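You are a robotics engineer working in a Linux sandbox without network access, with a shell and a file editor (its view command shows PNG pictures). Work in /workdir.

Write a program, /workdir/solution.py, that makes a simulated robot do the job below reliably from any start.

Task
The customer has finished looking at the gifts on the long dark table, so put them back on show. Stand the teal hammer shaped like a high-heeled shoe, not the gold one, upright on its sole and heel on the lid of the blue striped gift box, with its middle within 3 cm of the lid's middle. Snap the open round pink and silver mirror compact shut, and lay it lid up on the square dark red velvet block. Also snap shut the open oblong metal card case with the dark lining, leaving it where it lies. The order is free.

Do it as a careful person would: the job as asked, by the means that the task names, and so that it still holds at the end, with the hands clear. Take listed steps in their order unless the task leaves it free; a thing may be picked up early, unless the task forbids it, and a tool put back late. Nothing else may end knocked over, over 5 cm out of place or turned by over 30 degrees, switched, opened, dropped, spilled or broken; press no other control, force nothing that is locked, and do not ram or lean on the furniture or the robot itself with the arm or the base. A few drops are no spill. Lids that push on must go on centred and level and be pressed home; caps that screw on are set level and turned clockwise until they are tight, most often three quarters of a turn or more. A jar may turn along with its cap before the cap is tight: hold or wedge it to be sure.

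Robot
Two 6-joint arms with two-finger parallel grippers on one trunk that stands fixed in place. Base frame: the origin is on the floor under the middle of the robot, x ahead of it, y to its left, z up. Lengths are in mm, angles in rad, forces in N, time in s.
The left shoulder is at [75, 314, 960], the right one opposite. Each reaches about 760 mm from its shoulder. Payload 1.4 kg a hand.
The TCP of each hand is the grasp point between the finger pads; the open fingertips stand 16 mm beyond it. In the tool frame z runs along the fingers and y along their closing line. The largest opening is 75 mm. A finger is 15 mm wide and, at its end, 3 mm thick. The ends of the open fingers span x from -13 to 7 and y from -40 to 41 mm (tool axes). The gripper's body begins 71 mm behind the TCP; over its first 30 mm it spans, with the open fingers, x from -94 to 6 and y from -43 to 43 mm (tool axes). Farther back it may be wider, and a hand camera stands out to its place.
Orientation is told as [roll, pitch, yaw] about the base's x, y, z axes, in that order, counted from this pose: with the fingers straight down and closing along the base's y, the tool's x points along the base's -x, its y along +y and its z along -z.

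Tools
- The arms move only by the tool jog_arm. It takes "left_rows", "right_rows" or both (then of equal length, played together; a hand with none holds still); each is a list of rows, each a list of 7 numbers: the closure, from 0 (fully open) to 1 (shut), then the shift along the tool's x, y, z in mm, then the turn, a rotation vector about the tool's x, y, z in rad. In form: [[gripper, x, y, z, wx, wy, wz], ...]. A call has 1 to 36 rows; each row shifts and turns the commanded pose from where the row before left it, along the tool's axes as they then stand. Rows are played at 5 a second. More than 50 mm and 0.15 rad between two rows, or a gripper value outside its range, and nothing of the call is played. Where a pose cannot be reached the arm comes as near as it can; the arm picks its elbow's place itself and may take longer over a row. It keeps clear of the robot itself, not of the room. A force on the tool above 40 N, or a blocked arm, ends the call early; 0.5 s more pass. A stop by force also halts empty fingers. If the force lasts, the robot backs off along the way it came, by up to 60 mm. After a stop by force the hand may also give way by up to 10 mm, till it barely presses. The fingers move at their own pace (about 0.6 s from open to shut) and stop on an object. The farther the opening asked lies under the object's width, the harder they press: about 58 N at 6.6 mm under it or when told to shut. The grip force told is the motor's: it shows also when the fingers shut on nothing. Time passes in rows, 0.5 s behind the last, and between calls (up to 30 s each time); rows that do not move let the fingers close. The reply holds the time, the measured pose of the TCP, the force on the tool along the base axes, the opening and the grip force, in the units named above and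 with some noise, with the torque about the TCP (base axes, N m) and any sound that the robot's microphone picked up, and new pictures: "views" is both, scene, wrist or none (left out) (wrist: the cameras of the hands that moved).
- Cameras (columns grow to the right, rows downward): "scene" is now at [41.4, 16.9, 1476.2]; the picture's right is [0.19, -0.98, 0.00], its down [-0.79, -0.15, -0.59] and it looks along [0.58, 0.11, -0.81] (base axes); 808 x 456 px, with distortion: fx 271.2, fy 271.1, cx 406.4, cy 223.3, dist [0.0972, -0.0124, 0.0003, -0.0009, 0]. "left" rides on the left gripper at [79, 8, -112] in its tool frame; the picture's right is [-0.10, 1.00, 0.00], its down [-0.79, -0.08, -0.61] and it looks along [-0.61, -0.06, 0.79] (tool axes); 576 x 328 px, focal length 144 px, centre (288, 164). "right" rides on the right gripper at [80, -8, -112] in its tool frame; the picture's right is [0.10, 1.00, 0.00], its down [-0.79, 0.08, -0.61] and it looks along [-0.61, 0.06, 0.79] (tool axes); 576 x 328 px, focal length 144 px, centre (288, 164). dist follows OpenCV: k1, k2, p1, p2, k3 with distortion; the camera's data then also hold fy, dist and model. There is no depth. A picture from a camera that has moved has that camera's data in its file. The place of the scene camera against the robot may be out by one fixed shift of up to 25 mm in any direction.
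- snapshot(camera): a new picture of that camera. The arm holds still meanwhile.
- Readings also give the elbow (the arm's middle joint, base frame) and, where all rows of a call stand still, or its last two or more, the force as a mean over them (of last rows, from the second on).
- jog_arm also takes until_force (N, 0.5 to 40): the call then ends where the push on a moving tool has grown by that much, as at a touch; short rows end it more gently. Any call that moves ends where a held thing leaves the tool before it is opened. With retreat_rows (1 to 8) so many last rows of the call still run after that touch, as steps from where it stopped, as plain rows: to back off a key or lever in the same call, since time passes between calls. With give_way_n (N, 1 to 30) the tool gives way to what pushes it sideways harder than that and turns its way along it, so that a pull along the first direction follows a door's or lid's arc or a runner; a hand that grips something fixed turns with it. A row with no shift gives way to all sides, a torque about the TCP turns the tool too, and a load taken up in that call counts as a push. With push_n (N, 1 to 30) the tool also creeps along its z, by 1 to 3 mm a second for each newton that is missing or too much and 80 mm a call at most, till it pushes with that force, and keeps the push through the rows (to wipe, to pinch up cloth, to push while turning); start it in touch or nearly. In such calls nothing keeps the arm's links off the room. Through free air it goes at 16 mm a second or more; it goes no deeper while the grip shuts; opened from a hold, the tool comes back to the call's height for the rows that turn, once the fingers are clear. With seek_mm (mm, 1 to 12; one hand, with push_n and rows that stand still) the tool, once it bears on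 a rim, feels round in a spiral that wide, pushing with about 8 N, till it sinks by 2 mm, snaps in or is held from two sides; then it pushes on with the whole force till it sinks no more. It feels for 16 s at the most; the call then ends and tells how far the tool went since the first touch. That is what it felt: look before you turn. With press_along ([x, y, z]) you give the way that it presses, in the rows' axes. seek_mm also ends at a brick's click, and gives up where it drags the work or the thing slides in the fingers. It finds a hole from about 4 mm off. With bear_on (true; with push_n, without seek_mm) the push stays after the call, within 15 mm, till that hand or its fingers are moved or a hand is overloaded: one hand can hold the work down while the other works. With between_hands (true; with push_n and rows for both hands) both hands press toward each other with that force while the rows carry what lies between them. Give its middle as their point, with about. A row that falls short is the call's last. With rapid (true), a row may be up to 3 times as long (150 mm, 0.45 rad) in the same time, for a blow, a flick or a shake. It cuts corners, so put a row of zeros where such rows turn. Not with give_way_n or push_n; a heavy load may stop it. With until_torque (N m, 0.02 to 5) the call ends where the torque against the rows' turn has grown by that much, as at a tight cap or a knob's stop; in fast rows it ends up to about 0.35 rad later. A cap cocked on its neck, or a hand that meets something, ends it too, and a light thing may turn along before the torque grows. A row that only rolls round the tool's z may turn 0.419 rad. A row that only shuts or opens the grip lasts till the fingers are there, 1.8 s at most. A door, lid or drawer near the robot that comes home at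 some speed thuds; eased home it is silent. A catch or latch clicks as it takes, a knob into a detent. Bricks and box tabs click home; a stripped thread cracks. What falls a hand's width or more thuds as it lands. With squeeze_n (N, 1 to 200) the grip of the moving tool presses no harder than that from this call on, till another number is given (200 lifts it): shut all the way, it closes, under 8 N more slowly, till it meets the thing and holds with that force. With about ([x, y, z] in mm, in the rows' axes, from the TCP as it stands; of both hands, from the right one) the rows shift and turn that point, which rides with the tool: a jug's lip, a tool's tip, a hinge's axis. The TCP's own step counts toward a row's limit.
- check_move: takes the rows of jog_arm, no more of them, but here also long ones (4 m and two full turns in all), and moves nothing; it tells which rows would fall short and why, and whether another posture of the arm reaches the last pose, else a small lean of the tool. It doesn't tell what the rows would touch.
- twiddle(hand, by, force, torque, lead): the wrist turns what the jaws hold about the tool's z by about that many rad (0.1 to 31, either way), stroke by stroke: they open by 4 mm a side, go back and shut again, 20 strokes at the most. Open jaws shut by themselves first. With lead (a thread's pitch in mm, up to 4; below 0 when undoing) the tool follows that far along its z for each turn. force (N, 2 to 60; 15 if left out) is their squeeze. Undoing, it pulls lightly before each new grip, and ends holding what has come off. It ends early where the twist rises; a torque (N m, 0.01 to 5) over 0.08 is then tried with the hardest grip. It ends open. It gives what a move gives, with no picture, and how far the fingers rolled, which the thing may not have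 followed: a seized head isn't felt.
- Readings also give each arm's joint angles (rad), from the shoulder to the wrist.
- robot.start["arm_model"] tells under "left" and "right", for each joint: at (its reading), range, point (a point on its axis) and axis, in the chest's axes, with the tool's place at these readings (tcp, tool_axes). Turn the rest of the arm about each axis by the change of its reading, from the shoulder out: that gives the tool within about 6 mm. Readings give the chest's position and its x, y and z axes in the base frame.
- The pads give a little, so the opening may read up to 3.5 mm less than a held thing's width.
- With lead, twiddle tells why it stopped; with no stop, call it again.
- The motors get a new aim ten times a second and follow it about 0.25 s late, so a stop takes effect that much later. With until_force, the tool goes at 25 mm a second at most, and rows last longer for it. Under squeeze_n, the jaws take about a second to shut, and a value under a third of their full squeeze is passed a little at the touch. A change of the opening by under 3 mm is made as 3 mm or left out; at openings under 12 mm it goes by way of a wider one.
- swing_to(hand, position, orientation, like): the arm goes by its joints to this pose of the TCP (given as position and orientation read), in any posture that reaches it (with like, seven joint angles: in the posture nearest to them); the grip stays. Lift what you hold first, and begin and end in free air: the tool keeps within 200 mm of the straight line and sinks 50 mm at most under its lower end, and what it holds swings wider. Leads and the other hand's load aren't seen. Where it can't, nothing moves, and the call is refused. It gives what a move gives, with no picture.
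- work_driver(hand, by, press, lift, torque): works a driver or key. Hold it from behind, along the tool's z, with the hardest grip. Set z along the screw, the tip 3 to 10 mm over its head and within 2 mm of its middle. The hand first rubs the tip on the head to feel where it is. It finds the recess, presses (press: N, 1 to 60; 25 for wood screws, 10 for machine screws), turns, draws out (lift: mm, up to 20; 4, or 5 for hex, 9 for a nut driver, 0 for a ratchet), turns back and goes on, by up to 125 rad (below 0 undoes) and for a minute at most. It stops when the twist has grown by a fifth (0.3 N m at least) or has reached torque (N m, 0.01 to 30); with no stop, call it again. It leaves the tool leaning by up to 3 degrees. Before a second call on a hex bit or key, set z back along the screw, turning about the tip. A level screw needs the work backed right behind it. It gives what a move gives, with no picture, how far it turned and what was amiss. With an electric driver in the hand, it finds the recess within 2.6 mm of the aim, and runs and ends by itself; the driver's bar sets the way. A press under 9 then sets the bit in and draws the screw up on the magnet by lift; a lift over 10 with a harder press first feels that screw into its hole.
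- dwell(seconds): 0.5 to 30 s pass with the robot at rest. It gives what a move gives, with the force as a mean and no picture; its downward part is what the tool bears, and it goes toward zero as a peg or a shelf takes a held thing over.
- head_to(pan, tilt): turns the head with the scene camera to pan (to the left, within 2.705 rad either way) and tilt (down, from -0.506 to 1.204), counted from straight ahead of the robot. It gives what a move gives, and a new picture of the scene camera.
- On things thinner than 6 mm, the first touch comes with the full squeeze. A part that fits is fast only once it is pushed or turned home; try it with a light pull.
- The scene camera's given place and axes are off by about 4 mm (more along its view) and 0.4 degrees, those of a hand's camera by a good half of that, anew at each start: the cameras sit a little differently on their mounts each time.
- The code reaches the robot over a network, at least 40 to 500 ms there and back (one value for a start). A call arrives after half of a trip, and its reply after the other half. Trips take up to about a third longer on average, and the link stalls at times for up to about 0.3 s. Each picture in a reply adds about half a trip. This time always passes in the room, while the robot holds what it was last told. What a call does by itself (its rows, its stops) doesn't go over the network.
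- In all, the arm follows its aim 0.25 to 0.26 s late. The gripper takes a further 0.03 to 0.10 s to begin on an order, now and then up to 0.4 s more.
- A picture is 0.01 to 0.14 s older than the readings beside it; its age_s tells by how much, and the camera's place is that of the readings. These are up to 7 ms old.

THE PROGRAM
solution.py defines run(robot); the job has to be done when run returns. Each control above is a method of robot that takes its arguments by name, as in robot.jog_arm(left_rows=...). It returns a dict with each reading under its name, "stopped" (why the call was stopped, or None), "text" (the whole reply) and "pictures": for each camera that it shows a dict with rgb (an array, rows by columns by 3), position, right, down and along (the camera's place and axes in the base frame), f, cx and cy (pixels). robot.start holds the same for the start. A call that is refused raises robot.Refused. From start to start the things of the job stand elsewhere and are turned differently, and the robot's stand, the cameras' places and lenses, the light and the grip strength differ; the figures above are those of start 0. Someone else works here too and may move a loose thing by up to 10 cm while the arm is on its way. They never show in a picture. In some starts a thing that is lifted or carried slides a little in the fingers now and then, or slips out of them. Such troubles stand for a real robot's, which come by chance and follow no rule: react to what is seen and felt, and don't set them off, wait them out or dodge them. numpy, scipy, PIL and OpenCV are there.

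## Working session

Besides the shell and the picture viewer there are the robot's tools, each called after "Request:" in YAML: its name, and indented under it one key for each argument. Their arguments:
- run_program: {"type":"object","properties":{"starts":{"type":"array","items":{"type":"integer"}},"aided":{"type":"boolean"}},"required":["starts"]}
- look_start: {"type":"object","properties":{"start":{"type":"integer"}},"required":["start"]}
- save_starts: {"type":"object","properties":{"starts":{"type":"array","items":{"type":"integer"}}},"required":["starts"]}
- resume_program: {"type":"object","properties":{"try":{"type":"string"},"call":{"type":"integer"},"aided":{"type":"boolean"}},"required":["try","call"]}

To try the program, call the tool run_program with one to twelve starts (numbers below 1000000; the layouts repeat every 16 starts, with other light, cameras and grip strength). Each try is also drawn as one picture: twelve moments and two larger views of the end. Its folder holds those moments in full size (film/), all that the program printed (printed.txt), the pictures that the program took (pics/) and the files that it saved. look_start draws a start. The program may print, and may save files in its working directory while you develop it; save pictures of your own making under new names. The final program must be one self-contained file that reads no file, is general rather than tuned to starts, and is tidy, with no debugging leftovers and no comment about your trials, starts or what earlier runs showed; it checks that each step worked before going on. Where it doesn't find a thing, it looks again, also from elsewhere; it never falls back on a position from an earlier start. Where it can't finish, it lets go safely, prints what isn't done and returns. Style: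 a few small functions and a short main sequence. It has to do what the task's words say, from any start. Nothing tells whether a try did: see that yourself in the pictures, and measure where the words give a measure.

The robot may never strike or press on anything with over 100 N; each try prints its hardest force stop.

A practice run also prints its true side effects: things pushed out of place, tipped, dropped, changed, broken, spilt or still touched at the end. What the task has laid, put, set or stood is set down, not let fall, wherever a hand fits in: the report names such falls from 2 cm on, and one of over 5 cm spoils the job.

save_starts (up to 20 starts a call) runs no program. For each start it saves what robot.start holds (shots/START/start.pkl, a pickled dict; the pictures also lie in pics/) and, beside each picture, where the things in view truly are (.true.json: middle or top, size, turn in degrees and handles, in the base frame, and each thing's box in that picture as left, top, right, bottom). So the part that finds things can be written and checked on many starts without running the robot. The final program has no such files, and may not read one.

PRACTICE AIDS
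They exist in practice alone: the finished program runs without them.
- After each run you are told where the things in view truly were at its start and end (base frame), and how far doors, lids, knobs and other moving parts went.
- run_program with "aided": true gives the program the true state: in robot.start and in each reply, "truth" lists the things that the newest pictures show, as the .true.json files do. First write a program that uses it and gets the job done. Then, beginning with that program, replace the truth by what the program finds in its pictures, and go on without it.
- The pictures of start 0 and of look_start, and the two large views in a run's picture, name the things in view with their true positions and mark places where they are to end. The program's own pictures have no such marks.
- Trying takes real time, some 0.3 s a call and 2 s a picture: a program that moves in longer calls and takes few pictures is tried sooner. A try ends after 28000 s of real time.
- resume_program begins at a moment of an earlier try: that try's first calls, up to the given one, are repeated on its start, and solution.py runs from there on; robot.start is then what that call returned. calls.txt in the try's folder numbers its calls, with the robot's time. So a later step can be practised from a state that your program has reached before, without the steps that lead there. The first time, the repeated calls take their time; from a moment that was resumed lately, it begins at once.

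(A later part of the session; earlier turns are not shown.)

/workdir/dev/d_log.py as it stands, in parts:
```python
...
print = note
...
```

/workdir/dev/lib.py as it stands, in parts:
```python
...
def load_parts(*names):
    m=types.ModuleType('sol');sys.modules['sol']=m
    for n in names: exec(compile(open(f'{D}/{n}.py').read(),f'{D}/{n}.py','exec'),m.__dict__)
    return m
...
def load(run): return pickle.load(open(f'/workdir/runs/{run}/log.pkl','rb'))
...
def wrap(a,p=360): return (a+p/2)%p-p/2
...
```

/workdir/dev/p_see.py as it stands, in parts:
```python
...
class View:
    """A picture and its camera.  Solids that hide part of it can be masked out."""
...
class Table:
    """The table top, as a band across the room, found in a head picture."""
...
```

```bash
cd /workdir/dev && cat p_arm.py p_task.py
```

```text
# ---------------------------------------------------------------- the arms
# A pose is (position, axes) of the tool as it truly stands.  The readings are turned from
# that by a few degrees; joint offsets learnt from the hand's pictures make up for it.

CAMERA = np.array([79.0, 0, -112])      # in the tool frame
LEVER = 200.0                           # mm that a rad weighs in the inverse kinematics


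def hand_solids(opening):
    def finger(side):
        return np.vstack([block(xs, side * (opening / 2 + np.array([0, width])), [z]) for xs, width, z in
                          (([-5, 1], 2, FINGERTIP), ([-13, 7], 7, -8), ([-55, 6], 24, -71))])
    return [finger(1), finger(-1), block([-94, 6], [-48, 48], [-101, -71]), block([-74, -15], [-30, 30], [-170, -101])]


def outline(solids):
    """Points along the lines between the corners of convex solids, some 6 mm apart."""
    shares = np.linspace(0, 1, 9)[:, None, None, None]
    points = np.vstack([(shares * s[:, None] + (1 - shares) * s).reshape(-1, 3) for s in solids])
    return points[np.unique(np.round(points / 14), axis=0, return_index=True)[1]]


class Arm:
    def __init__(self, robot, side):
        self.robot, self.side, self.reply = robot, side, robot.start
        model = {name: np.array(value, float) for name, value in robot.start["arm_model"][side].items()}
        chest, chest_axes = np.array(robot.start["chest position"]), np.array(robot.start["chest axes"])
        self.used = model["axis"].any(1)
        self.rest, self.limits = model["at"][self.used], model["range"][self.used].T
        self.pivots = model["point"][self.used] @ chest_axes + chest
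        self.hinges = unit(model["axis"][self.used] @ chest_axes)
        self.tcp, self.tool = model["tcp"] @ chest_axes + chest, turn(rotvec_of((model["tool_axes"] @ chest_axes).T))
        self.sightings, self.offsets = [], np.zeros(len(self.rest))
        self.rise = 0.0         # true height less read height
        self.opening = FULL_OPENING
        self.load = []          # the parts of a held thing, in the tool frame
        self.heard = ""

    def read(self, name):
        return np.array(self.reply[f"{self.side}_{name}"], float)

    @property
    def joints(self):
        return self.read("joint angles")[self.used]

    @property
    def position(self):
        return self.read("position") + self.rise * UP

    @property
    def read_axes(self):
        return Rotation.from_euler("xyz", self.read("orientation")).as_matrix() @ FINGERS_DOWN

    @property
    def axes(self):
        return self.skew(self.joints) @ self.read_axes

    def bearing(self, point):
        x, y, _ = point - self.pivots[0]
        return np.degrees(np.arctan2(y, x))

    def chain(self, joints):
        """Position, axes as read, and Jacobian of the tool for each row of joint angles."""
        rot, shift, hinges, pivots = np.eye(3)[None].repeat(len(joints), 0), 0, [], []
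        for hinge, pivot, angle in zip(self.hinges, self.pivots, (joints - self.rest).T):
            hinges.append(rot @ hinge)
            pivots.append(rot @ pivot + shift)
            rot = rot @ turn(np.outer(angle, hinge))
            shift = pivots[-1] - rot @ pivot
        tcp, hinges = rot @ self.tcp + shift, np.stack(hinges, 2)
        sweeps = np.cross(hinges, tcp[..., None] - np.stack(pivots, 2), axis=1)
        return tcp + self.rise * UP, rot @ self.tool, np.concatenate([sweeps, hinges], 1)

    def skew(self, joints):
        return turn(self.chain(joints[None])[2][0, 3:] @ self.offsets)

    def solve(self, positions, axes):
        """Joint angles for many poses at once, and how far each is missed."""
        joints, weights = np.tile(self.rest, (len(positions), 1)), np.repeat([1, LEVER], 3)
        for _ in range(40):
            tcp, tool, jacobian = self.chain(joints)
            tool = turn(jacobian[:, 3:] @ self.offsets) @ tool
            miss = np.c_[positions - tcp, rotvec_of(axes @ tool.transpose(0, 2, 1))] * weights
            slope = jacobian.transpose(0, 2, 1) * weights
            step = np.linalg.solve(slope @ slope.transpose(0, 2, 1) + 100 * np.eye(6), slope @ miss[..., None])[..., 0]
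            joints = np.clip(joints + step / np.maximum(1, abs(step).max(1, keepdims=True) / 0.4), *self.limits)
        return joints, np.linalg.norm(miss, axis=1)

    def strain(self, positions, axes):
        """A cost for poses with a stretched elbow or a joint near its end; infinite beyond reach."""
        joints, miss = self.solve(positions, axes)
        room = np.minimum(joints - self.limits[0], self.limits[1] - joints).min(1)
        return np.where(miss < 2, 40 * ramp(joints[:, 2], 1.0, 0.2) ** 2 + 40 * ramp(room, 0.35, 0) ** 2, np.inf)

    def clearance(self, positions, axes, things, opening, load=()):
        """The least distance from the hand and its load to the things, for each pose."""
        solids = hand_solids(opening) + [block([6, 94], [-22, 22], [-127, -97]), *load]
        points = positions[:, None] + outline(solids) @ axes.transpose(0, 2, 1)
        least = np.full(len(points), 60.0)
        for thing in things:
            near = np.linalg.norm(points - thing.at, axis=2) < 180
            gaps = np.full(near.shape, np.inf)
            gaps[near] = thing.distance(points[near])
            least = np.minimum(least, gaps.min(1))
        return least

    def look(self, table):
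        """A view from the hand's camera, set right by the room's edges."""
        self.play([(self.position, self.read_axes)], views="wrist")
        view = View(self.reply["pictures"][self.side], table)
        view.mask([s @ self.read_axes.T + self.read("position") for s in hand_solids(self.read("width")) + self.load])
        self.sightings.append((self.chain(self.joints[None])[2][0, 3:], camera_skew(view, table.axes)))
        slopes, skews = (np.array(column) for column in zip(*self.sightings))
        trust = fresh = 0.9 ** np.arange(len(skews))[::-1]
        for _ in range(8):
            self.offsets = np.linalg.solve(np.einsum("n,nij,nik->jk", trust, slopes, slopes) + 0.01 * np.eye(6),
                                           np.einsum("n,nij,ni->j", trust, slopes, skews))
            trust = fresh / (1 + ((skews - slopes @ self.offsets) ** 2).sum(1) / 0.015 ** 2)
        view.at = self.position + self.skew(self.joints) @ (view.at - self.read("position"))
        view.axes = self.skew(self.joints) @ view.axes
        return view

    def play(self, path, **options):
        """Go through a list of (position, axes as read), counted from the present reading."""
        rows, closure = [], 1 - self.opening / FULL_OPENING
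        for (here, axes), (there, next_axes) in zip([(self.position, self.read_axes)] + path, path):
            rows.append([float(v) for v in (closure, *(there - here) @ axes, *rotvec_of(axes.T @ next_axes))])
        for first in range(0, len(rows), 36):
            self.reply = self.robot.jog_arm(**{f"{self.side}_rows": rows[first:first + 36]}, **options)
            self.heard += str(self.reply.get("heard", ""))
            if self.reply["stopped"]:
                break

    def line(self, start, end, pace):
        """Poses from one pose to another, with a soft start and end."""
        shift, spin = end[0] - start[0], rotvec_of(end[1] @ start[1].T)
        count = int(1.6 * max(np.linalg.norm(shift) / pace, np.linalg.norm(spin) / 0.1)) + 1
        shares = (1 - np.cos(np.linspace(0, np.pi, count + 1)[1:])) / 2
        return [(start[0] + s * shift, turn(s * spin) @ start[1]) for s in shares]

    def glide(self, position, axes, pace=20, share=1.0):
        """Go straight toward a pose, by a share of the way, and let the arm come to rest."""
        start = self.position, self.read_axes
        spin = rotvec_of(axes @ self.axes.T)
        path = self.line(start, (start[0] + share * (position - start[0]), turn(share * spin) @ start[1]), pace)
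        self.play(path + path[-1:])

    def move(self, position, axes, pace=20, within=2.0):
        """Go straight to a pose and take out what the soft joints leave; tells if it got there."""
        for share in (1, 0.8, 0.7, 0.7, 0.7):
            self.glide(position, axes, pace, share)
            miss = max(np.linalg.norm(position - self.position), 100 * np.linalg.norm(rotvec_of(axes @ self.axes.T)))
            if miss < within:
                break
        return miss < within + 6

    def travel(self, position, axes, things):
        """Go by the joints to a pose in free air, rising first as far as the things demand."""
        goal = self.solve(position[None], axes[None])[0][0]
        for _ in range(3):
            count = int(1.6 * abs(goal - self.joints).max() / 0.08) + 2
            shares = (1 - np.cos(np.linspace(0, np.pi, count)))[:, None] / 2
            points, tools, _ = self.chain(self.joints + shares * (goal - self.joints))
            points += (1 - shares) * (self.position - points[0])
            for height in min(self.position[2], position[2]) + np.arange(0, 200, 15):
                points[:, 2] = np.maximum(points[:, 2], height)
                if self.clearance(points, self.skew(goal) @ tools, things, self.opening, self.load).min() > 22:
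                    break
            self.play(self.line((self.position, self.read_axes), (points[0], self.read_axes), 25)
                      + [pose for a, b in zip(zip(points, tools), zip(points[1:], tools[1:]))
                         for pose in self.line(a, b, 70)])
            if np.linalg.norm(self.position - points[-1]) < 40:
                return self.move(position, axes, within=4)
        return False

    def grip(self, opening, **options):
        self.opening = opening
        self.play([(self.position, self.read_axes)] * 2, **options)

    def touch_down(self, position, axes, beyond):
        """Sink toward a pose till something bears the hand, and rest there lightly.

        Gives the height of the touch over the pose, or None if there was none so far past it.
        """
        if self.position[2] > position[2] + 16:
            self.glide(position + 12 * UP, axes, pace=10)
        lag = 0.0
        while (height := self.position[2] - position[2]) > -beyond:
            if lag > 7 + np.clip(height, 0, 10):
                self.glide(self.position + lag * UP, self.axes)
                return height
            if lag < 3:
                self.glide(np.r_[position[:2], self.position[2] - 4 / 0.7], axes, share=0.7)
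            else:
                self.glide(self.position - 4 * UP, self.axes)
            lag = max(0.0, lag + 3.5 - (position[2] + height - self.position[2]))
        return None


# ---------------------------------------------------------------- keeping track

class Unfinished(Exception):
    """A step that can't be carried on as it stands."""


class Shop:
    """The robot and what it knows of the table."""

    def __init__(self, robot):
        self.robot = robot
        self.arms = [Arm(robot, side) for side in ("left", "right")]
        self.table, self.things = None, {}

    def others(self, *names):
        return [thing for name, thing in self.things.items() if name not in names]

    def arm_for(self, *names):
        """The arm that has least far to reach; the other one is parked."""
        arm = min(self.arms, key=lambda a: max(np.linalg.norm(self.things[n].at - a.pivots[0]) for n in names))
        self.park(*(other for other in self.arms if other is not arm))
        return arm

    def park(self, *arms):
        for arm in arms:
            side = np.sign(arm.pivots[0, 1])
            position = np.array([150, 600 * side, 1020])
            if np.linalg.norm(arm.position - position) > 40:
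                arm.travel(position, tool_axes(72 * side, 12), self.others())

    def perches(self, name):
        """The thing as it would stand in the middle of its goal, if it has one."""
        if GOALS.get(name) not in self.things:
            return []
        goal = self.things[GOALS[name]]
        return [Thing(SOUGHT[name], goal.at + goal.bounds()[1] * UP)]

    def survey(self, pan=0.1):
        """Find everything in a head picture, with the arms out of the way."""
        self.park(*self.arms)
        picture = self.robot.head_to(pan=pan, tilt=0.95)["pictures"]["scene"]
        self.table, self.things = Table(View(picture)), {}
        for name, kind in SOUGHT.items():
            view = View(picture, self.table)
            found = [search(view, perch, 50) for perch in self.perches(name)]
            if kind in ("white box", "compact"):
                view.mask([thing.place(points) for thing in self.others() for _, points in thing.parts()], 1)
            found.append(search(view, Thing(kind, self.table.middle), (190, 850)))
            best = max(found, key=lambda thing: thing.fit)
            if best.fit > LEAST_FIT:
                self.things[name] = best

    def spot(self, arm, name):
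        """Look for a thing from where the hand is, and for what stands near it."""
        view, guess = arm.look(self.table), self.things[name]
        found = search(view, guess, 30) if guess.kind == "compact" else max(
            (refine(view, replace(guess, lid=lid), 35) for lid in LIDS.get(guess.kind, [0])), key=lambda f: f[0])[1]
        if found.fit < GOOD_FIT:
            found = max(found, search(view, guess, 130), key=lambda thing: thing.fit)
        for other, thing in self.things.items():
            if other != name and apart(thing, found) < 200:
                better = refine(view, thing, 30)[1]
                if better.fit > 0.7 * thing.fit and better.shown > 0.8 and thing.at[2] == TABLE_TOP and not thing.close:
                    self.things[other] = better
        if found.fit > LEAST_FIT:
            self.things[name] = replace(found, close=True)
        return found

    def check(self, arm, name):
        """How far a thing lies from where it is thought to be; None if it isn't seen there."""
        guess = self.things[name]
        found = refine(arm.look(self.table), guess, 20, turns=[0])[1]
        note("check", brief(found), found.at - guess.at)
        return found.at - guess.at if found.fit > LEAST_FIT and apart(found, guess) < 18 else None

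    def inspect(self, arm, name):
        """Look at a thing from above, and from other sides till it is plain to see."""
        if name not in self.things:
            raise Unfinished(f"the {name} isn't in sight")
        for swing in (0, 0, 40, -40):
            guess = self.things[name]
            pose = choose(arm, look_options(arm, guess, swing), self.others())[0]
            arm.travel(*pose, self.others())
            found = self.spot(arm, name)
            if found.fit > GOOD_FIT and found.shown > 0.7 and apart(found, guess) < 45:
                return found
        raise Unfinished(f"the {name} can't be made out")


def apart(one, other):
    return np.linalg.norm((one.at - other.at)[:2])


SOUGHT = {"box": "blue box", "white box": "white box", "other white box": "white box", "hammer": "teal hammer",
          "gold hammer": "gold hammer", "block": "velvet block", "case": "case", "compact": "compact"}
GOALS = {"hammer": "box", "compact": "block"}
LEAST_FIT, GOOD_FIT = 0.28, 0.42


# ---------------------------------------------------------------- planning
# An option is (cost, poses): one way of doing a step, and how little it is liked.

def choose(arm, options, things, opening=FULL_OPENING):
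    """The poses of the option that is best reached and keeps best clear of the things."""
    options = list(options)
    positions, axes = (np.array([pose[i] for _, poses in options for pose in poses]) for i in (0, 1))
    costs = np.array([cost for cost, _ in options]) + arm.strain(positions, axes).reshape(len(options), -1).max(1)
    best = np.argsort(costs)[:60]
    index = np.arange(len(positions)).reshape(len(options), -1)[best].ravel()
    gaps = arm.clearance(positions[index], axes[index], things, opening).reshape(len(best), -1).min(1)
    costs = costs[best] + 120 * ramp(gaps, 25, 0) ** 2
    if not np.isfinite(costs.min()):
        raise Unfinished("it is out of reach")
    return options[best[costs.argmin()]][1]


def look_options(arm, thing, swing):
    for aside, tilt, ahead in product((-30, -15, 0, 15, 30), range(0, 50, 10), (10, 21)):
        heading = arm.bearing(thing.at) + swing + aside
        axes = tool_axes(heading, tilt)
        sight = about_z(heading) @ [np.tan(np.radians(tilt + ahead)), 0, -1]
        tall = thing.bounds()[1][2]
        camera = thing.at + UP * tall / 2 - sight * (max(tall + 50, 115) - tall / 2 + (axes @ CAMERA)[2])
        yield 0.2 * abs(aside) + 0.6 * tilt + 0.3 * abs(ahead - 21), [(camera - axes @ CAMERA, axes)]


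def fingertip_arc(thing, angle, gap):
    """Where a fingertip stands that is gap behind the lid when it is open by angle."""
    radius = -2 * HINGES[thing.kind][0] * 0.76
    return thing.place(turn([0, -np.radians(angle), 0]) @ [radius, 0, LID_THICKNESS + gap] + HINGES[thing.kind])


def shutting_options(arm, thing):
    start = fingertip_arc(thing, thing.lid + 12 * (thing.lid > 0), 18)
    for aside, tilt in product(range(-75, 76, 15), range(0, 50, 8)):
        axes = tool_axes(arm.bearing(thing.at) + aside, tilt)
        tips = [start + 55 * UP, start, fingertip_arc(thing, 0, 0)]
        yield 0.1 * abs(aside) + 0.5 * tilt, [(tip - axes @ [-2, 0, FINGERTIP], axes) for tip in tips]


def compact_options(arm, compact, goal):
    """Take the shut compact by its rim, clear of hinge and catch, and lay it on the goal."""
    def poses(at, heading, tilt):
        axes = tool_axes(heading, tilt)
        position = at - axes @ [-2.5, 0, 8]
        position[2] = at[2] - (axes @ [1, 0, FINGERTIP])[2]
        return [(position + 45 * UP, axes), (position, axes)]
    for aside, goal_aside, tilt in product(range(-75, 76, 15), range(-30, 31, 15), range(0, 46, 5)):
        heading = arm.bearing(compact.at) + aside
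        on_catch = ramp(abs(np.sin(np.radians(heading - compact.yaw))), 0.8, 1)
        yield (0.1 * abs(aside) + 0.1 * abs(goal_aside) + 0.4 * tilt + 20 * on_catch,
               poses(compact.at, heading, tilt) + poses(goal, arm.bearing(goal) + goal_aside, tilt))


WAIST = np.array([-30.0, 0, 52])


def hammer_options(hammer, box):
    """Take the hammer by its waist and stand it so that heel and sole are well on the lid."""
    def poses(shoe, grasp):
        return [(shoe.place(WAIST) + lift * UP, shoe.axes @ grasp) for lift in (50, 0)]
    for side, tilt, across in product((0, 180), range(0, 66, 6), range(0, 360, 10)):
        placed = replace(hammer, yaw=box.yaw + across)
        placed.at = box.at + placed.axes @ [8, 0, BOX_HEIGHT]
        feet = (placed.place(np.array([[-68.0, 0, 0], [45, 0, 0]])) - box.at) @ box.axes
        margin = (box.bounds()[1] - abs(feet))[:, :2].min()
        if margin > 10 and (side == 0 or tilt < 20):
            grasp = tool_axes(side, tilt)
            yield (0.4 * abs(tilt - 45) + 2 * max(0, 25 - margin), poses(hammer, grasp) + poses(placed, grasp))


# ---------------------------------------------------------------- the steps

def shut(shop, name):
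    """Fold a lid down with a fingertip and press it till its catch clicks."""
    arm = shop.arm_for(name)
    latched = False
    for _ in range(5):
        thing = shop.inspect(arm, name)
        if latched and thing.lid == 0:
            return
        above, behind, on_top = choose(arm, shutting_options(arm, thing), shop.others(name), opening=0)
        axes = above[1]
        arm.travel(*above, shop.others())
        arm.grip(0)
        arm.move(*behind)
        arm.heard = ""
        start = fingertip_arc(thing, thing.lid + 12 * (thing.lid > 0), 18)
        tips = [start] + [fingertip_arc(thing, angle, 3) for angle in np.arange(thing.lid, 10, -8)]
        stops = [(tip + behind[0] - start, arm.read_axes) for tip in tips]
        arm.play([pose for a, b in zip(stops, stops[1:]) for pose in arm.line(a, b, 10)])
        height = arm.touch_down(*on_top, beyond=12)
        print("touch", name, height, arm.heard)
        if "click" in arm.heard and height is not None and abs(height) < 12:
            arm.rise -= height
        latched = "click" in arm.heard or thing.lid == 0
        arm.glide(arm.position + 60 * UP, axes)
        arm.grip(FULL_OPENING)
        shop.things[name] = replace(thing, lid=0.0)
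    raise Unfinished(f"the {name} doesn't stay shut")


def carry(shop, arm, name, poses, opening):
    above, grasp, over, down = poses
    arm.grip(opening)
    arm.travel(*above, shop.others())
    shift = shop.check(arm, name)
    if shift is None:
        return
    if name == "compact":
        shop.things[name].at += shift
        print("table", arm.touch_down(grasp[0] + shift, grasp[1], beyond=10))
    else:
        arm.move(*grasp)
    shift = shop.check(arm, name)
    if shift is None:
        arm.move(*above, within=6)
        return
    arm.grip(0)
    print("grip", name, arm.read("width"), arm.position - grasp[0])
    thing = shop.things[name]
    arm.load = [(thing.place(points) - arm.position) @ arm.axes for _, points in thing.parts()]
    arm.move(*above, within=6)
    arm.look(shop.table)
    print("lifted", arm.read("width"))
    if arm.read("width") > 10:
        arm.travel(*over, shop.others(name))
        arm.look(shop.table)
        print("over", arm.read("width"))
    if arm.read("width") > 10:
        touched = arm.touch_down(*down, beyond=20)
        print("down", touched, arm.position - down[0], arm.read("width"))
        arm.look(shop.table)
    held = arm.read("width") > 10
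    arm.load = []
    arm.grip(opening)
    arm.glide(arm.position + 80 * UP, arm.axes)
    if not held:
        raise Unfinished(f"the {name} slipped")
    shop.things[name] = replace(shop.perches(name)[0], yaw=thing.yaw + np.degrees(rotvec_of(down[1] @ grasp[1].T)[2]))


def lay_compact(shop):
    arm = shop.arm_for("compact", "block")
    block = shop.inspect(arm, "block")
    for _ in range(4):
        compact = shop.inspect(arm, "compact")
        if compact.at[2] > TABLE_TOP:
            return
        goal = block.at + BLOCK_HEIGHT * UP
        carry(shop, arm, "compact", choose(arm, compact_options(arm, compact, goal), shop.others("compact", "block")), FULL_OPENING)


def stand_hammer(shop):
    arm = shop.arm_for("hammer", "box")
    box = shop.inspect(arm, "box")
    for _ in range(4):
        hammer = shop.inspect(arm, "hammer")
        if hammer.at[2] > TABLE_TOP:
            return
        carry(shop, arm, "hammer", choose(arm, hammer_options(hammer, box), shop.others("hammer"), 58), 58)


def run(robot):
    shop = Shop(robot)
    shop.survey()
    for step in (lambda: shut(shop, "case"), lambda: shut(shop, "compact"), lambda: lay_compact(shop), lambda: stand_hammer(shop)):
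        try:
            step()
        except Unfinished as trouble:
            print("not done:", trouble)
    shop.survey()
```

```bash
cd /workdir/dev && cat d_log.py lib.py dv.sh mk.sh; cat w2.py x1.py
```

```text
# ---- development logging (not part of the final program)
import pickle, traceback
LOG, NOTES = [], []
class Rec:
    def __init__(s, robot):
        s.r = robot; s.start = robot.start; s.Refused = robot.Refused; LOG.append(('start', {}, robot.start))
    def __getattr__(s, n):
        f = getattr(s.r, n)
        def g(**k):
            o = f(**k); LOG.append((n, k, o))
            odd = [str(v)[:90] for key, v in o.items() if 'reach' in key] + ([o['stopped']] if o.get('stopped') else []) + ([o['heard']] if o.get('heard') else [])
            if odd: note('  !', *odd)
            return o
        return g
_out = open('trace.txt', 'w')
def note(*a):
    _out.write('%d ' % (len(LOG) - 1) + ' '.join(str(np.round(x, 1)) if isinstance(x, (np.ndarray, float)) else str(x) for x in a) + '\n'); _out.flush()
def brief(t):
    return 'None' if t is None else '%s (%.0f %.0f %.0f) yaw %.0f lid %.0f fit %.2f shown %.2f' % (t.kind, *t.at, (t.yaw + 180) % 360 - 180, t.lid, t.fit, t.shown)
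def _wrap(owner, name, after):
    f = owner[name] if isinstance(owner, dict) else getattr(owner, name)
    def g(*a, **k):
        r = f(*a, **k); after(r, *a, **k); return r
    if isinstance(owner, dict): owner[name] = g
    else: setattr(owner, name, g)
def _ht(axes):
    return 'h%.0f t%.0f' % (np.degrees(np.arctan2(-axes[0, 1], axes[1, 1])), np.degrees(np.arcsin(-axes[2, 0])))
def _spot(r, shop, arm, name, *a, **k):
    NOTES.append((len(LOG) - 1, arm.side, name, r and dict(r.__dict__), dict(offsets=arm.offsets, rise=arm.rise, load=arm.load)))
    note('spot', name, brief(r))
_wrap(Shop, 'spot', _spot)
_wrap(Shop, 'survey', lambda r, shop, *a, **k: [note('survey', brief(t)) for t in shop.things.values() if 'white' not in t.kind])
_wrap(globals(), 'choose', lambda r, *a, **k: len(r) > 1 and note('plan', *[f'{p.round(0)} {_ht(R)}' for p, R in r[1::2]]))
_wrap(Arm, 'move', lambda r, arm, p, R, *a, **k: r or note('MISS', arm.side, p - arm.position))
_run, _print = run, print
print = note
def run(robot):
    try:
        _run(Rec(robot))
    except Exception:
        note(traceback.format_exc()); _print(traceback.format_exc())
    finally:
        pickle.dump(LOG, open('log.pkl', 'wb')); pickle.dump(NOTES, open('notes.pkl', 'wb'))
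import sys,types,os
D=os.path.dirname(os.path.abspath(__file__))
def load_parts(*names):
    m=types.ModuleType('sol');sys.modules['sol']=m
    for n in names: exec(compile(open(f'{D}/{n}.py').read(),f'{D}/{n}.py','exec'),m.__dict__)
    return m
import numpy as np,cv2,pickle
def load(run): return pickle.load(open(f'/workdir/runs/{run}/log.pkl','rb'))
def true_things(S,entries):
    """truth entries (latest per thing) -> dict kind -> Thing"""
    T={}
    for t in entries:
        n=t['name'];c=np.array(t['centre'],float)
        if 'size' not in t: continue
        at=np.array([c[0],c[1],t['foot_top_z'][0]])
        if n=='shoe hammer': T.setdefault('h',[]).append(S.Thing('teal hammer',at,t['yaw']))
        if n=='stock box lid' and t['size'][0]==168: T['blue box']=S.Thing('blue box',at-[0,0,53],t['yaw'])
        if n=='velvet plinth': T['velvet block']=S.Thing('velvet block',at,t['yaw'])
        if n=='card case': T['case']=S.Thing('case',at,t['yaw'],100)
        if n=='mirror compact': T['compact']=S.Thing('compact',at,t['yaw']-90,100)
    for t in entries:
        if t['name']=='teal card case lid' and 'case' in T: T['case'].lid=round(t['now']) if t['now']>3 else 0
        if t['name']=='pink mirror compact lid' and 'compact' in T: T['compact'].lid=round(t['now']) if t['now']>3 else 0
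    h=T.pop('h',[])
    if len(h)==2: T['teal hammer']=h[0];T['gold hammer']=h[1];h[1].kind='gold hammer'
    return T
def wrap(a,p=360): return (a+p/2)%p-p/2
def picture(S,view,things,centre,half=110,n=220,cols=((0,255,0),(255,0,255),(0,255,255))):
    along=centre-view.at;d=np.linalg.norm(along);along=along/d
    right=S.unit(np.cross(view.axes[:,1],along));down=np.cross(along,right)
    g=np.linspace(-half,half,n);X,Y=np.meshgrid(g,g)
    P=centre+X[...,None]*right+Y[...,None]*down
    px=view.project(P).astype(np.float32)
    im=cv2.remap(view.rgb,px,None,cv2.INTER_CUBIC)[...,::-1];im=(255*(im/255)**.75).astype(np.uint8).copy()
    im[cv2.remap(view.free,px,None,cv2.INTER_NEAREST)==0,0]=120
    for t,c in zip(things,cols):
        for _,p in t.parts():
            q=t.place(p)-view.at;u=(np.c_[q@right,q@down]/np.maximum(q@along,5)[:,None]*d+half)/(2*half)*(n-1)
            cv2.polylines(im,[cv2.convexHull(np.int32(u*8))],True,c,1,cv2.LINE_AA,3)
    return im
def sheet(ims,cols,out='/workdir/v/a.png'):
    ims=list(ims)
    while len(ims)%cols: ims.append(ims[0]*0)
    cv2.imwrite(out,np.vstack([np.hstack(ims[i:i+cols]) for i in range(0,len(ims),cols)]))
def label(im,s):
    for j,l in enumerate(s.split('\n')): cv2.putText(im,l,(2,11+12*j),0,.38,(0,255,255),1,cv2.LINE_AA)
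    return im
def truth_log(L):
    """list (per log entry) of accumulated truth entries"""
    hs=[]
    for n,k,o in L:
        h=[t for t in o.get('truth',[]) if t['name']=='shoe hammer']
        if len(h)==2: hs=sorted(h,key=lambda t:t['centre'][1]);break
    def key(t):
        if t['name']=='shoe hammer' and hs: return 'h1' if np.linalg.norm(np.subtract(t['centre'],hs[1]['centre']))<25 else 'h0'
        return t['name']+str(t.get('size',[0])[0] if 'box' in t['name'] else '')
    T={}
    for n,k,o in L:
        for t in o.get('truth',[]): T.setdefault(key(t),t)
    out=[]
    for n,k,o in L:
        for t in o.get('truth',[]): T[key(t)]=t
        out.append([T[k] for k in sorted(T)])
    return out
class Fake:
    def __init__(s,start): s.start=start
    def jog_arm(s,**k): return s.o
def replay(S,run):
    """yields (i, arm, view, true things) for every hand picture, with the arm's skew learnt as in the run"""
    L=load(run);TL=truth_log(L);r=Fake(L[0][2])
    sc=[o['pictures']['scene'] for n,k,o in L[1:] if 'scene' in o.get('pictures',{})]
    tab=S.Table(S.View(sc[0]));A={s:S.Arm(r,s) for s in('left','right')}
    for i,(n,k,o) in enumerate(L):
        for side,a in A.items():
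            if i and side in o.get('pictures',{}):
                r.o=o;a.reply=o;yield i,a,a.look(tab),true_things(S,TL[i])
def explain(S,view,thing,n=230):
    """picture | picture with outlines | score per pixel"""
    P=S.Patch(view,thing,1,.6);sh=P.draw(thing);st=np.arange(-P.half,P.half+1)
    px=view.project(P.eye+P.ray(np.dstack(np.meshgrid(st,st)))).astype(np.float32)
    im=cv2.remap(view.rgb,px,None,cv2.INTER_CUBIC)[...,::-1];im=(255*(im/255)**.7).astype(np.uint8)
    c=lambda m:m[P.reach:-P.reach,P.reach:-P.reach]
    e=sum(c(P.maps[k])*m for k,m in sh.items());whole=sum(sh.values());e=e-np.maximum(c(P.maps[S.KEY_COLOUR[thing.kind]]),0)*(cv2.dilate(whole,P.halo)-whole)
    E=np.dstack([e*0,np.clip(e,0,1),np.clip(-e,0,1)])*255
    ys,xs=np.nonzero(whole);h=max(np.ptp(ys),np.ptp(xs))/2+18;M=np.array([[n/2/h,0,n/2-n/2/h*(xs.min()+xs.max())/2],[0,n/2/h,n/2-n/2/h*(ys.min()+ys.max())/2]])
    W=lambda a:cv2.warpAffine(a,M,(n,n))
    im=W(np.ascontiguousarray(im));o=im.copy()
    for k,m in sh.items(): cv2.drawContours(o,cv2.findContours(np.uint8(W(m)>.5),cv2.RETR_LIST,cv2.CHAIN_APPROX_NONE)[0],-1,(0,255,0) if k in('other','mirror','dark') else (255,0,255),1)
    return np.hstack([im,o,W(E.astype(np.uint8))])[::-1,::-1].copy()
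#!/bin/bash
cd /workdir/dev; ./mk.sh p_geom.py p_things.py p_see.py p_arm.py p_task.py d_log.py
#!/bin/bash
cd /workdir/dev; cat "$@" > ../solution.py; python3 -m py_compile ../solution.py && wc -l ../solution.py
# w2.py run:idx,idx ... 
from lib import *
ims=[];box=(0,260,110,470);sc=1
for a in sys.argv[1:]:
    if a.startswith('box='): box=tuple(map(int,a[4:].split(',')));continue
    if a.startswith('sc='): sc=float(a[3:]);continue
    run,ii=a.split(':');L=load(run)
    for i in map(int,ii.split(',')):
        for c,p in L[i][2].get('pictures',{}).items():
            im=p['rgb'][...,::-1];im=im[box[0]:box[1],box[2]:box[3]] if c!='scene' else cv2.resize(im[100:330,200:520],(box[3]-box[2],box[1]-box[0]))
            im=cv2.resize(im,None,fx=sc,fy=sc,interpolation=cv2.INTER_CUBIC)
            ims.append(label((255*(im/255)**.75).astype(np.uint8).copy(),f'{run} {i}'))
sheet(ims,min(int(1850/ims[0].shape[1]),len(ims)))
from lib import *
S=load_parts('p_geom','p_things','p_see','p_arm')
ims=[]
for a in sys.argv[2:]:
    run,ii=a.split(':');ii=list(map(int,ii.split(',')))
    for i,arm,v,T in replay(S,run):
        if i in ii:
            t=T[sys.argv[1]];f=S.refine_afloat(v,t);f=S.refine(v,f,6)[1] if np.linalg.norm(t.at-v.at)>200 else f
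            ims.append(label(explain(S,v,f,205),f'{run} {i} fit {f.fit:.2f} {(f.at-t.at).round(1)}'))
        if i>=max(ii): break
sheet(ims,3)
```

View /workdir/start0/pics/000_scene.png

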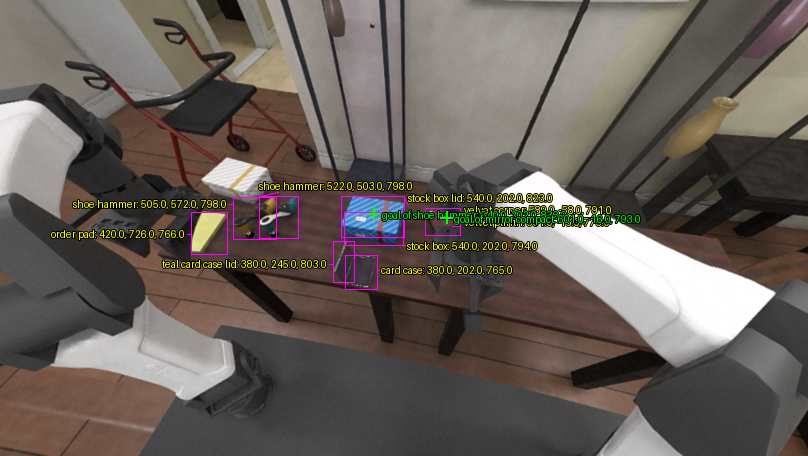

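```bash
cd /workdir && ls runs | tr '\n' ' '; ls shots | tr '\n' ' '; cat runs/008_start3/trace.txt | cut -c1-170 | head -80; cat dev/x2.py dev/z.py dev/t_head.py dev/t_hand.py
```

```text
002_start0 003_start0 004_start0 005_start1 005_start10 005_start11 005_start13 005_start2 005_start3 005_start4 005_start7 006_start1 007_start1 008_start0 008_start2 008_start3 008_start4 008_start5 008_start6 0 1 10 11 12 13 14 15 2 3 4 5 6 7 8 9 6 survey blue box (644 -83 760) yaw 90 lid 0 fit 0.77 shown 1.00
6 survey teal hammer (688 106 760) yaw 0 lid 0 fit 0.50 shown 1.00
6 survey gold hammer (607 289 760) yaw -1 lid 0 fit 0.44 shown 1.00
6 survey velvet block (714 -381 760) yaw 57 lid 0 fit 0.57 shown 1.00
6 survey case (504 705 760) yaw 66 lid 50 fit 0.69 shown 1.00
6 survey compact (513 -399 760) yaw 166 lid 100 fit 0.75 shown 1.00
9 spot case case (493 711 760) yaw 78 lid 50 fit 0.62 shown 1.00
9 plan [479. 673. 839.] h44 t32
23 touch case -0.0 
28 spot case case (503 722 760) yaw 54 lid 100 fit 0.62 shown 0.99
28 plan [451. 653. 820.] h44 t40
41 touch case 0.9 
46 spot case case (506 725 760) yaw 53 lid 100 fit 0.64 shown 0.99
46 plan [451. 657. 820.] h44 t40
58 touch case 1.0 
63 spot case case (497 710 760) yaw 29 lid 50 fit 0.55 shown 1.00
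63 plan [461. 687. 838.] h43 t40
77 touch case 0.2 
82 spot case case (500 726 760) yaw 50 lid 100 fit 0.60 shown 0.99
82 plan [444. 660. 820.] h44 t40
95 touch case 0.7 
97 not done: the case doesn't stay shut
103 spot compact compact (516 -378 760) yaw 158 lid 100 fit 0.82 shown 1.00
103 plan [ 568. -401.  810.] h-10 t24
116 touch compact -4.8 
121 spot compact compact (467 -364 760) yaw 4 lid 100 fit 0.73 shown 1.00
124 spot compact compact (460 -361 760) yaw 168 lid 50 fit 0.89 shown 1.00
124 plan [ 484. -366.  830.] h-9 t8
133   ! click
137 touch compact 0.2 click
142 spot compact compact (459 -364 760) yaw 162 lid 0 fit 0.78 shown 1.00
145 spot block velvet block (715 -362 760) yaw 59 lid 0 fit 0.32 shown 1.00
148 spot block velvet block (713 -362 760) yaw 58 lid 0 fit 0.34 shown 1.00
151 spot block velvet block (717 -365 760) yaw 54 lid 0 fit 0.50 shown 1.00
154 spot compact compact (459 -362 760) yaw 164 lid 0 fit 0.80 shown 1.00
154 plan [ 452. -361.  772.] h-9 t45 [ 709. -364.  802.] h-6 t45
158 check compact (457 -360 760) yaw 164 lid 0 fit 0.63 shown 1.00 [-2.6  1.7  0. ]
166 table -1.0
167 check compact (437 -364 760) yaw 164 lid 0 fit 0.25 shown 0.96 [-19.7  -3.5   0. ]
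172 spot compact compact (459 -362 760) yaw 164 lid 0 fit 0.79 shown 1.00
172 plan [ 452. -361.  772.] h-9 t45 [ 709. -364.  802.] h-6 t45
176 check compact (458 -363 760) yaw 164 lid 0 fit 0.63 shown 1.00 [-1.1 -1.4  0. ]
186 table -1.3
187 check compact (438 -366 760) yaw 164 lid 0 fit 0.19 shown 0.98 [-20.   -2.5   0. ]
192 spot compact compact (460 -364 760) yaw 159 lid 0 fit 0.79 shown 1.00
192 plan [ 452. -363.  772.] h-9 t45 [ 709. -364.  802.] h-6 t45
196 check compact (457 -361 760) yaw 159 lid 0 fit 0.63 shown 1.00 [-2.7  2.3  0. ]
205 table -1.2
206 check compact (445 -361 760) yaw 159 lid 0 fit 0.27 shown 1.00 [-12.2   0.6   0. ]
211 spot compact compact (459 -362 760) yaw 164 lid 0 fit 0.80 shown 1.00
211 plan [ 452. -361.  772.] h-9 t45 [ 709. -364.  802.] h-6 t45
215 check compact (456 -361 760) yaw 164 lid 0 fit 0.60 shown 1.00 [-2.7  0.9  0. ]
224 table -1.0
225 check compact (444 -362 760) yaw 164 lid 0 fit 0.29 shown 1.00 [-12.   -1.5   0. ]
226 grip compact 52.4 [ 1.3  0.6 -0.3]
227   ! stopped in row 5 (right hand): the held thing left the tool; the commanded pose is now the measured one
230 lifted 0.0
232 not done: the compact slipped
239 spot box blue box (645 -67 760) yaw 89 lid 0 fit 0.73 shown 1.00
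242 spot hammer teal hammer (688 122 760) yaw -1 lid 0 fit 0.47 shown 1.00
242 plan [658. 123. 812.] h-1 t60 [632. -50. 885.] h-51 t60
246 check teal hammer (686 119 760) yaw -1 lid 0 fit 0.63 shown 0.86 [-2.3 -3.   0. ]
248 check teal hammer (668 121 760) yaw -1 lid 0 fit 0.30 shown 0.95 [-19.9  -0.9   0. ]
253 spot hammer teal hammer (686 122 760) yaw -1 lid 0 fit 0.48 shown 1.00
253 plan [656. 123. 812.] h-1 t60 [632. -50. 885.] h-51 t60
257 check teal hammer (685 119 760) yaw -1 lid 0 fit 0.67 shown 0.94 [-1.3 -2.4  0. ]
259 check teal hammer (672 121 760) yaw -1 lid 0 fit 0.41 shown 0.96 [-14.4  -1.3   0. ]
260 grip hammer 27.4 [ 0.6 -1.2 -0.1]
265 lifted 27.4
266   ! stopped in row 5 (left hand): the held thing left the tool; the commanded pose is now the measured one
269 over 0.0
271   ! row 6 (row 6: the arm is stretched; short by 12.0 mm and 0.0 rad)
271 not done: the hammer slipped
275 survey blue box (644 -84 760) yaw 90 lid 0 fit 0.77 shown 1.00
275 survey teal hammer (697 117 760) yaw -8 lid 0 fit 0.55 shown 1.00
275 survey gold hammer (606 289 760) yaw -1 lid 0 fit 0.44 shown 1.00
275 survey velvet block (715 -381 760) yaw 57 lid 0 fit 0.61 shown 1.00
275 survey case (755 652 760) yaw 35 lid 50 fit 0.68 shown 1.00
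275 survey compact (493 686 760) yaw 51 lid 0 fit 0.78 shown 1.00
from lib import *
S=load_parts('p_geom','p_things','p_see','p_arm')
def rect(v,t,o,a,b,ra,rb,sc=4):
    A,B=np.meshgrid(np.arange(*ra,1/sc),np.arange(rb[1],rb[0],-1/sc))
    P=t.place(np.array(o)+A[...,None]*a+B[...,None]*b)
    im=cv2.remap(v.rgb,v.project(P).astype(np.float32),None,cv2.INTER_CUBIC)[...,::-1];im=(255*(im/255)**.6).astype(np.uint8).copy()
    for x in range(-100,101,10):
        for z in range(-100,101,10):
            u=(int((x-ra[0])*sc),int((rb[1]-z)*sc));cv2.circle(im,u,1,(0,0,255) if x==0 or z==0 else (0,255,255),-1)
        if x%20==0: cv2.putText(im,str(x),(int((x-ra[0])*sc)-8,im.shape[0]-3),0,.35,(0,255,255));cv2.putText(im,str(x),(0,int((rb[1]-x)*sc)+3),0,.35,(0,255,255))
    return im
X,Y,Z=np.eye(3);ims=[]
for i,arm,v,T in replay(S,'007_start1'):
    if i==109: t=T['teal hammer'];t.at=t.at+[-1,-4,-1];ims.append(rect(v,t,[-68,0,0],Y,Z,(-30,30),(-15,90)))
    if i==102: t=S.refine(v,T['teal hammer'])[1];top=rect(v,t,[0,0,74],X,Y,(-100,-20),(-52.5,52.5))
for i,arm,v,T in replay(S,'008_start2'):
    if i==204: t=T['teal hammer'];t.at=t.at+[3,2,-6];ims.append(rect(v,t,[-68,0,0],Y,Z,(-30,30),(-15,90)))
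ims.append(top);side=[]
for run in('005_start2','005_start13','005_start4','005_start10','005_start3','005_start7'):
  for i,arm,v,T in replay(S,run):
    t=T['teal hammer'];d=(v.at-t.at)
    if abs(d[0])<70 and abs(d[1])>1.5*d[2]*.7 and np.linalg.norm(d)<420 and (abs(v.project(t.at+[0,0,40])-[288,130])<[230,100]).all():
        f=S.refine(v,t,25)[1]
        if f.fit>.4: print(run,i,d.round(),f.fit,f.at-t.at);side.append(rect(v,f,[0,0,0],X,Z,(-100,100),(-15,90)))
for i,arm,v,T in replay(S,'008_start5'):
    if i==77:
        t=S.replace(T['compact'],yaw=40.);t.at=np.r_[arm.position[:2]+[5,4],arm.position[2]-12];ims.append(rect(v,t,[0,0,0],Y,Z,(-50,50),(-45,60)))
for i,arm,v,T in replay(S,'008_start3'):
    if i==167:
        t=S.replace(T['compact'],yaw=-9.);t.at=np.r_[arm.position[:2]+[6,-1],arm.position[2]-12];ims.append(rect(v,t,[0,0,0],Y,Z,(-50,50),(-45,60)))
rows=[np.hstack(ims),np.hstack(side[:2])]
cv2.imwrite('../v/a.png',np.vstack(rows))
from lib import *
from scipy.spatial.transform import Rotation as Rot
L=load(sys.argv[1]);TL=truth_log(L)
for i in range(int(sys.argv[2]),int(sys.argv[3])+1):
    n,k,o=L[i]
    for side in('left','right'):
        if side+'_rows' in k:
            r=np.array(k[side+'_rows']);po=[x[2] for x in L[:i] if side+'_position' in x[2]][-1]
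            R=Rot.from_euler('xyz',po[side+'_orientation']).as_matrix()@np.diag([-1,1,-1]);d=np.zeros(3)
            for x in r: d+=R@x[1:4];R=R@Rot.from_rotvec(x[4:]).as_matrix()
            print(i,side[0],len(r),'cmd',d.round(1),'moved',(np.array(o[side+'_position'])-po[side+'_position']).round(1),'z',o[side+'_position'][2],'F',o[side+'_force'],'w',o[side+'_width'],o[side+'_finger_force'],o.get('heard',''))
from lib import *
import time
S=load_parts('p_geom','p_things','p_see')
RUNS=['005_start%d'%s for s in(1,2,3,4,7,10,11,13)]
ims=[]
for run in RUNS:
    L=load(run);o=L[6][2];T=true_things(S,truth_log(L)[6]);v=S.View(o['pictures']['scene']);v.table=S.Table(v)
    print(run,v.table.near,v.table.far,end=' ')
    for k in ('blue box','white box','white box','teal hammer','gold hammer','velvet block','case','compact'):
        t0=time.time();F=S.search(v,S.Thing(k,np.array([(v.table.near+v.table.far)/2,0,760.]),0,100*(k in('case','compact'))),(190,900));f=F[0]
        oth=[x for x in F if np.linalg.norm(x.at-f.at)>40]
        if k in T: print('|',k[:4],*(f.at-T[k].at)[:2].round(0).astype(int),round(wrap(f.yaw-T[k].yaw,S.SYMMETRY.get(k,360))),'%.2f'%f.fit,[round(float(x.fit),2) for x in oth[:1]],end=' ')
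        else: print('|',k[:4],*f.at[:2].round(0).astype(int),'%.2f'%f.fit,end=' ')
        v.mask([f.place(p) for _,p in f.parts()],1)
    print()
from lib import *
import time,sys
S=load_parts('p_geom','p_things','p_see','p_arm')
RUNS=['005_start%d'%s for s in(1,2,3,4,7,10,11,13)]
class Fake:
    def snapshot(s,camera): return s.o
ims=[];out=[]
for run in RUNS:
    L=load(run);TL=truth_log(L);v=S.View(L[6][2]['pictures']['scene']);tab=S.Table(v)
    r=Fake();r.start=L[0][2]
    for side in('right','left'):
        A=S.Arm(r,side)
        for i,(n,k,o) in enumerate(L):
            if side not in o.get('pictures',{}): continue
            r.o=o;v=A.look(tab);T=true_things(S,TL[i])
            for k,t in T.items():
                d=t.at-v.at;ang=np.degrees(np.arccos(-d[2]/np.linalg.norm(d)));u=v.project(t.at+[0,0,20])
                if ang>52 or i==0 or not(30<u[0]<546 and 15<u[1]<300) or not v.free[int(u[1]),int(u[0])]: continue
                t0=time.time();g=S.replace(t,at=t.at+[12,-15,0],yaw=7.);f=S.search(v,g,35)[0]
                out.append((k,run,i,ang,np.linalg.norm(d),(f.at-t.at)[:2],wrap(f.yaw-t.yaw,S.SYMMETRY.get(k,360)),f.fit,time.time()-t0,picture(S,v,[f],t.at+[0,0,25],100,200)))
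pickle.dump(out,open('/tmp/o.pkl','wb'))
for k in S.MODELS:
    o=[x for x in out if x[0]==k]
    if not o: continue
    P=lambda v,r=1:np.percentile(v,[0,10,50,90,100]).round(r).tolist()
    print(k,len(o),'err',P([np.linalg.norm(x[5]) for x in o]),'yaw',P([abs(x[6]) for x in o]),'fit',P([x[7] for x in o],2),'t %.1f'%np.mean([x[8] for x in o]))
bad=sorted(out,key=lambda x:-(np.linalg.norm(x[5])+abs(x[6])))[:24]
sheet([label(x[9],f'{x[1][4:]} {x[2]} a{x[3]:.0f} f{x[7]:.2f}\n{x[5].round(0)} {x[6]:.0f}') for x in bad],8)
```

```bash
cd /workdir/dev && cat > lay.py <<'E'
from lib import *
import json,glob
S=load_parts('p_geom','p_things','p_see')
for s in range(16):
    T={}
    for f in glob.glob(f'../shots/{s}/**/*.true.json',recursive=True):
        j=json.load(open(f));j=j if isinstance(j,list) else j.get('things',j)
        for t in j: T[t['name']+str(t['centre'])]=t
    T=list(T.values());st=pickle.load(open(f'../shots/{s}/start.pkl','rb'))
    tab=S.Table(S.View(st['pictures']['scene']))
    f=lambda n:[(int(t['centre'][0]),int(t['centre'][1]),int(t.get('yaw',0))) for t in T if t['name']==n]
    print(s,'edge',tab.near,'comp',[(x,y,int(wrap(a-90))) for x,y,a in f('mirror compact')],'blk',f('velvet plinth'),'flap',[x[:2] for x in f('velvet corner')],'case',f('card case'),'shoes',[x[:2] for x in f('shoe hammer')],'box',[x[:2] for x in f('stock box lid')])
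print({t['name'] for t in T})
E
python3 lay.py
```

```text
0 edge 474.0 comp [(442, -105, -109)] blk [(601, -16, -152)] flap [(589, -58)] case [(380, 202, -90)] shoes [(522, 503), (505, 572)] box [(540, 202)]
1 edge 483.0 comp [(429, -52, -104)] blk [(541, -115, -160)] flap [(523, -154)] case [(380, 183, -90)] shoes [(414, 474)] box [(540, 183)]
2 edge 336.0 comp [(426, -276, 30)] blk [(593, -186, 154)] flap [(552, -200)] case [(452, 80, -90)] shoes [(572, 263), (577, 450)] box [(612, 80)]
3 edge 426.0 comp [(513, -378, 163)] blk [(714, -361, 146)] flap [] case [(480, -66, -90)] shoes [(686, 121), (605, 304)] box [(640, -66), (600, -526)]
4 edge 393.0 comp [(421, -109, 107)] blk [(639, -123, 58)] flap [(629, -81)] case [(500, 80, -90)] shoes [(688, 261), (625, 450)] box [(660, 80)]
5 edge 414.0 comp [(485, -201, -99)] blk [(670, -131, 95)] flap [(637, -103)] case [(480, 162, -90)] shoes [(586, 410), (605, 532)] box [(640, 162)]
6 edge 387.0 comp [(527, -101, -136)] blk [(648, -266, -18)] flap [] case [(467, 80, -90)] shoes [(457, 230), (592, 450)] box [(627, 80)]
7 edge 543.0 comp [(434, -4, 151)] blk [(684, -126, -169)] flap [] case [(430, 202, -90)] shoes [(594, 478), (555, 572)] box [(590, 202)]
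8 edge 438.0 comp [(436, -137, 102)] blk [(409, 28, -63)] flap [(450, 14)] case [(380, 220, -90)] shoes [(435, 381)] box [(540, 220)]
9 edge 567.0 comp [(419, -134, -114)] blk [(569, -179, 51)] flap [(565, -136)] case [(430, 47, -90)] shoes [(497, 245), (555, 417)] box [(590, 47)]
10 edge 540.0 comp [(495, -114, -22)] blk [(590, -288, 70)] flap [(572, -249)] case [(430, 17, -90)] shoes [(568, 239), (555, 387)] box [(590, 17), (550, -476)]
11 edge 381.0 comp [(603, -146, 115)] blk [(687, -290, 52)] flap [(682, -247)] case [(518, 80, -90)] shoes [(541, 379), (643, 450)] box [(678, 80)]
12 edge 540.0 comp [(415, -247, 9)] blk [(461, -116, 11)] flap [(486, -80)] case [(430, 89, -90)] shoes [(522, 268), (555, 459)] box [(590, 89), (550, -476)]
13 edge 495.0 comp [(594, -30, -175)] blk [(698, -154, 101)] flap [] case [(563, 80, -90)] shoes [(573, 205), (688, 450)] box [(723, 80)]
14 edge 474.0 comp [(463, -11, 93)] blk [(586, -113, -167)] flap [(563, -150)] case [(430, 91, -90)] shoes [(618, 253), (555, 461)] box [(590, 91)]
15 edge 555.0 comp [(465, 10, -46)] blk [(627, 36, 40)] flap [(631, 79)] case [(380, 201, -90)] shoes [(454, 485), (505, 571)] box [(540, 201)]
{'order pad', 'pink mirror compact lid', 'velvet plinth', 'stock box', 'teal card case lid', 'shoe hammer', 'stock box lid', 'velvet corner', 'mirror compact', 'card case'}
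```

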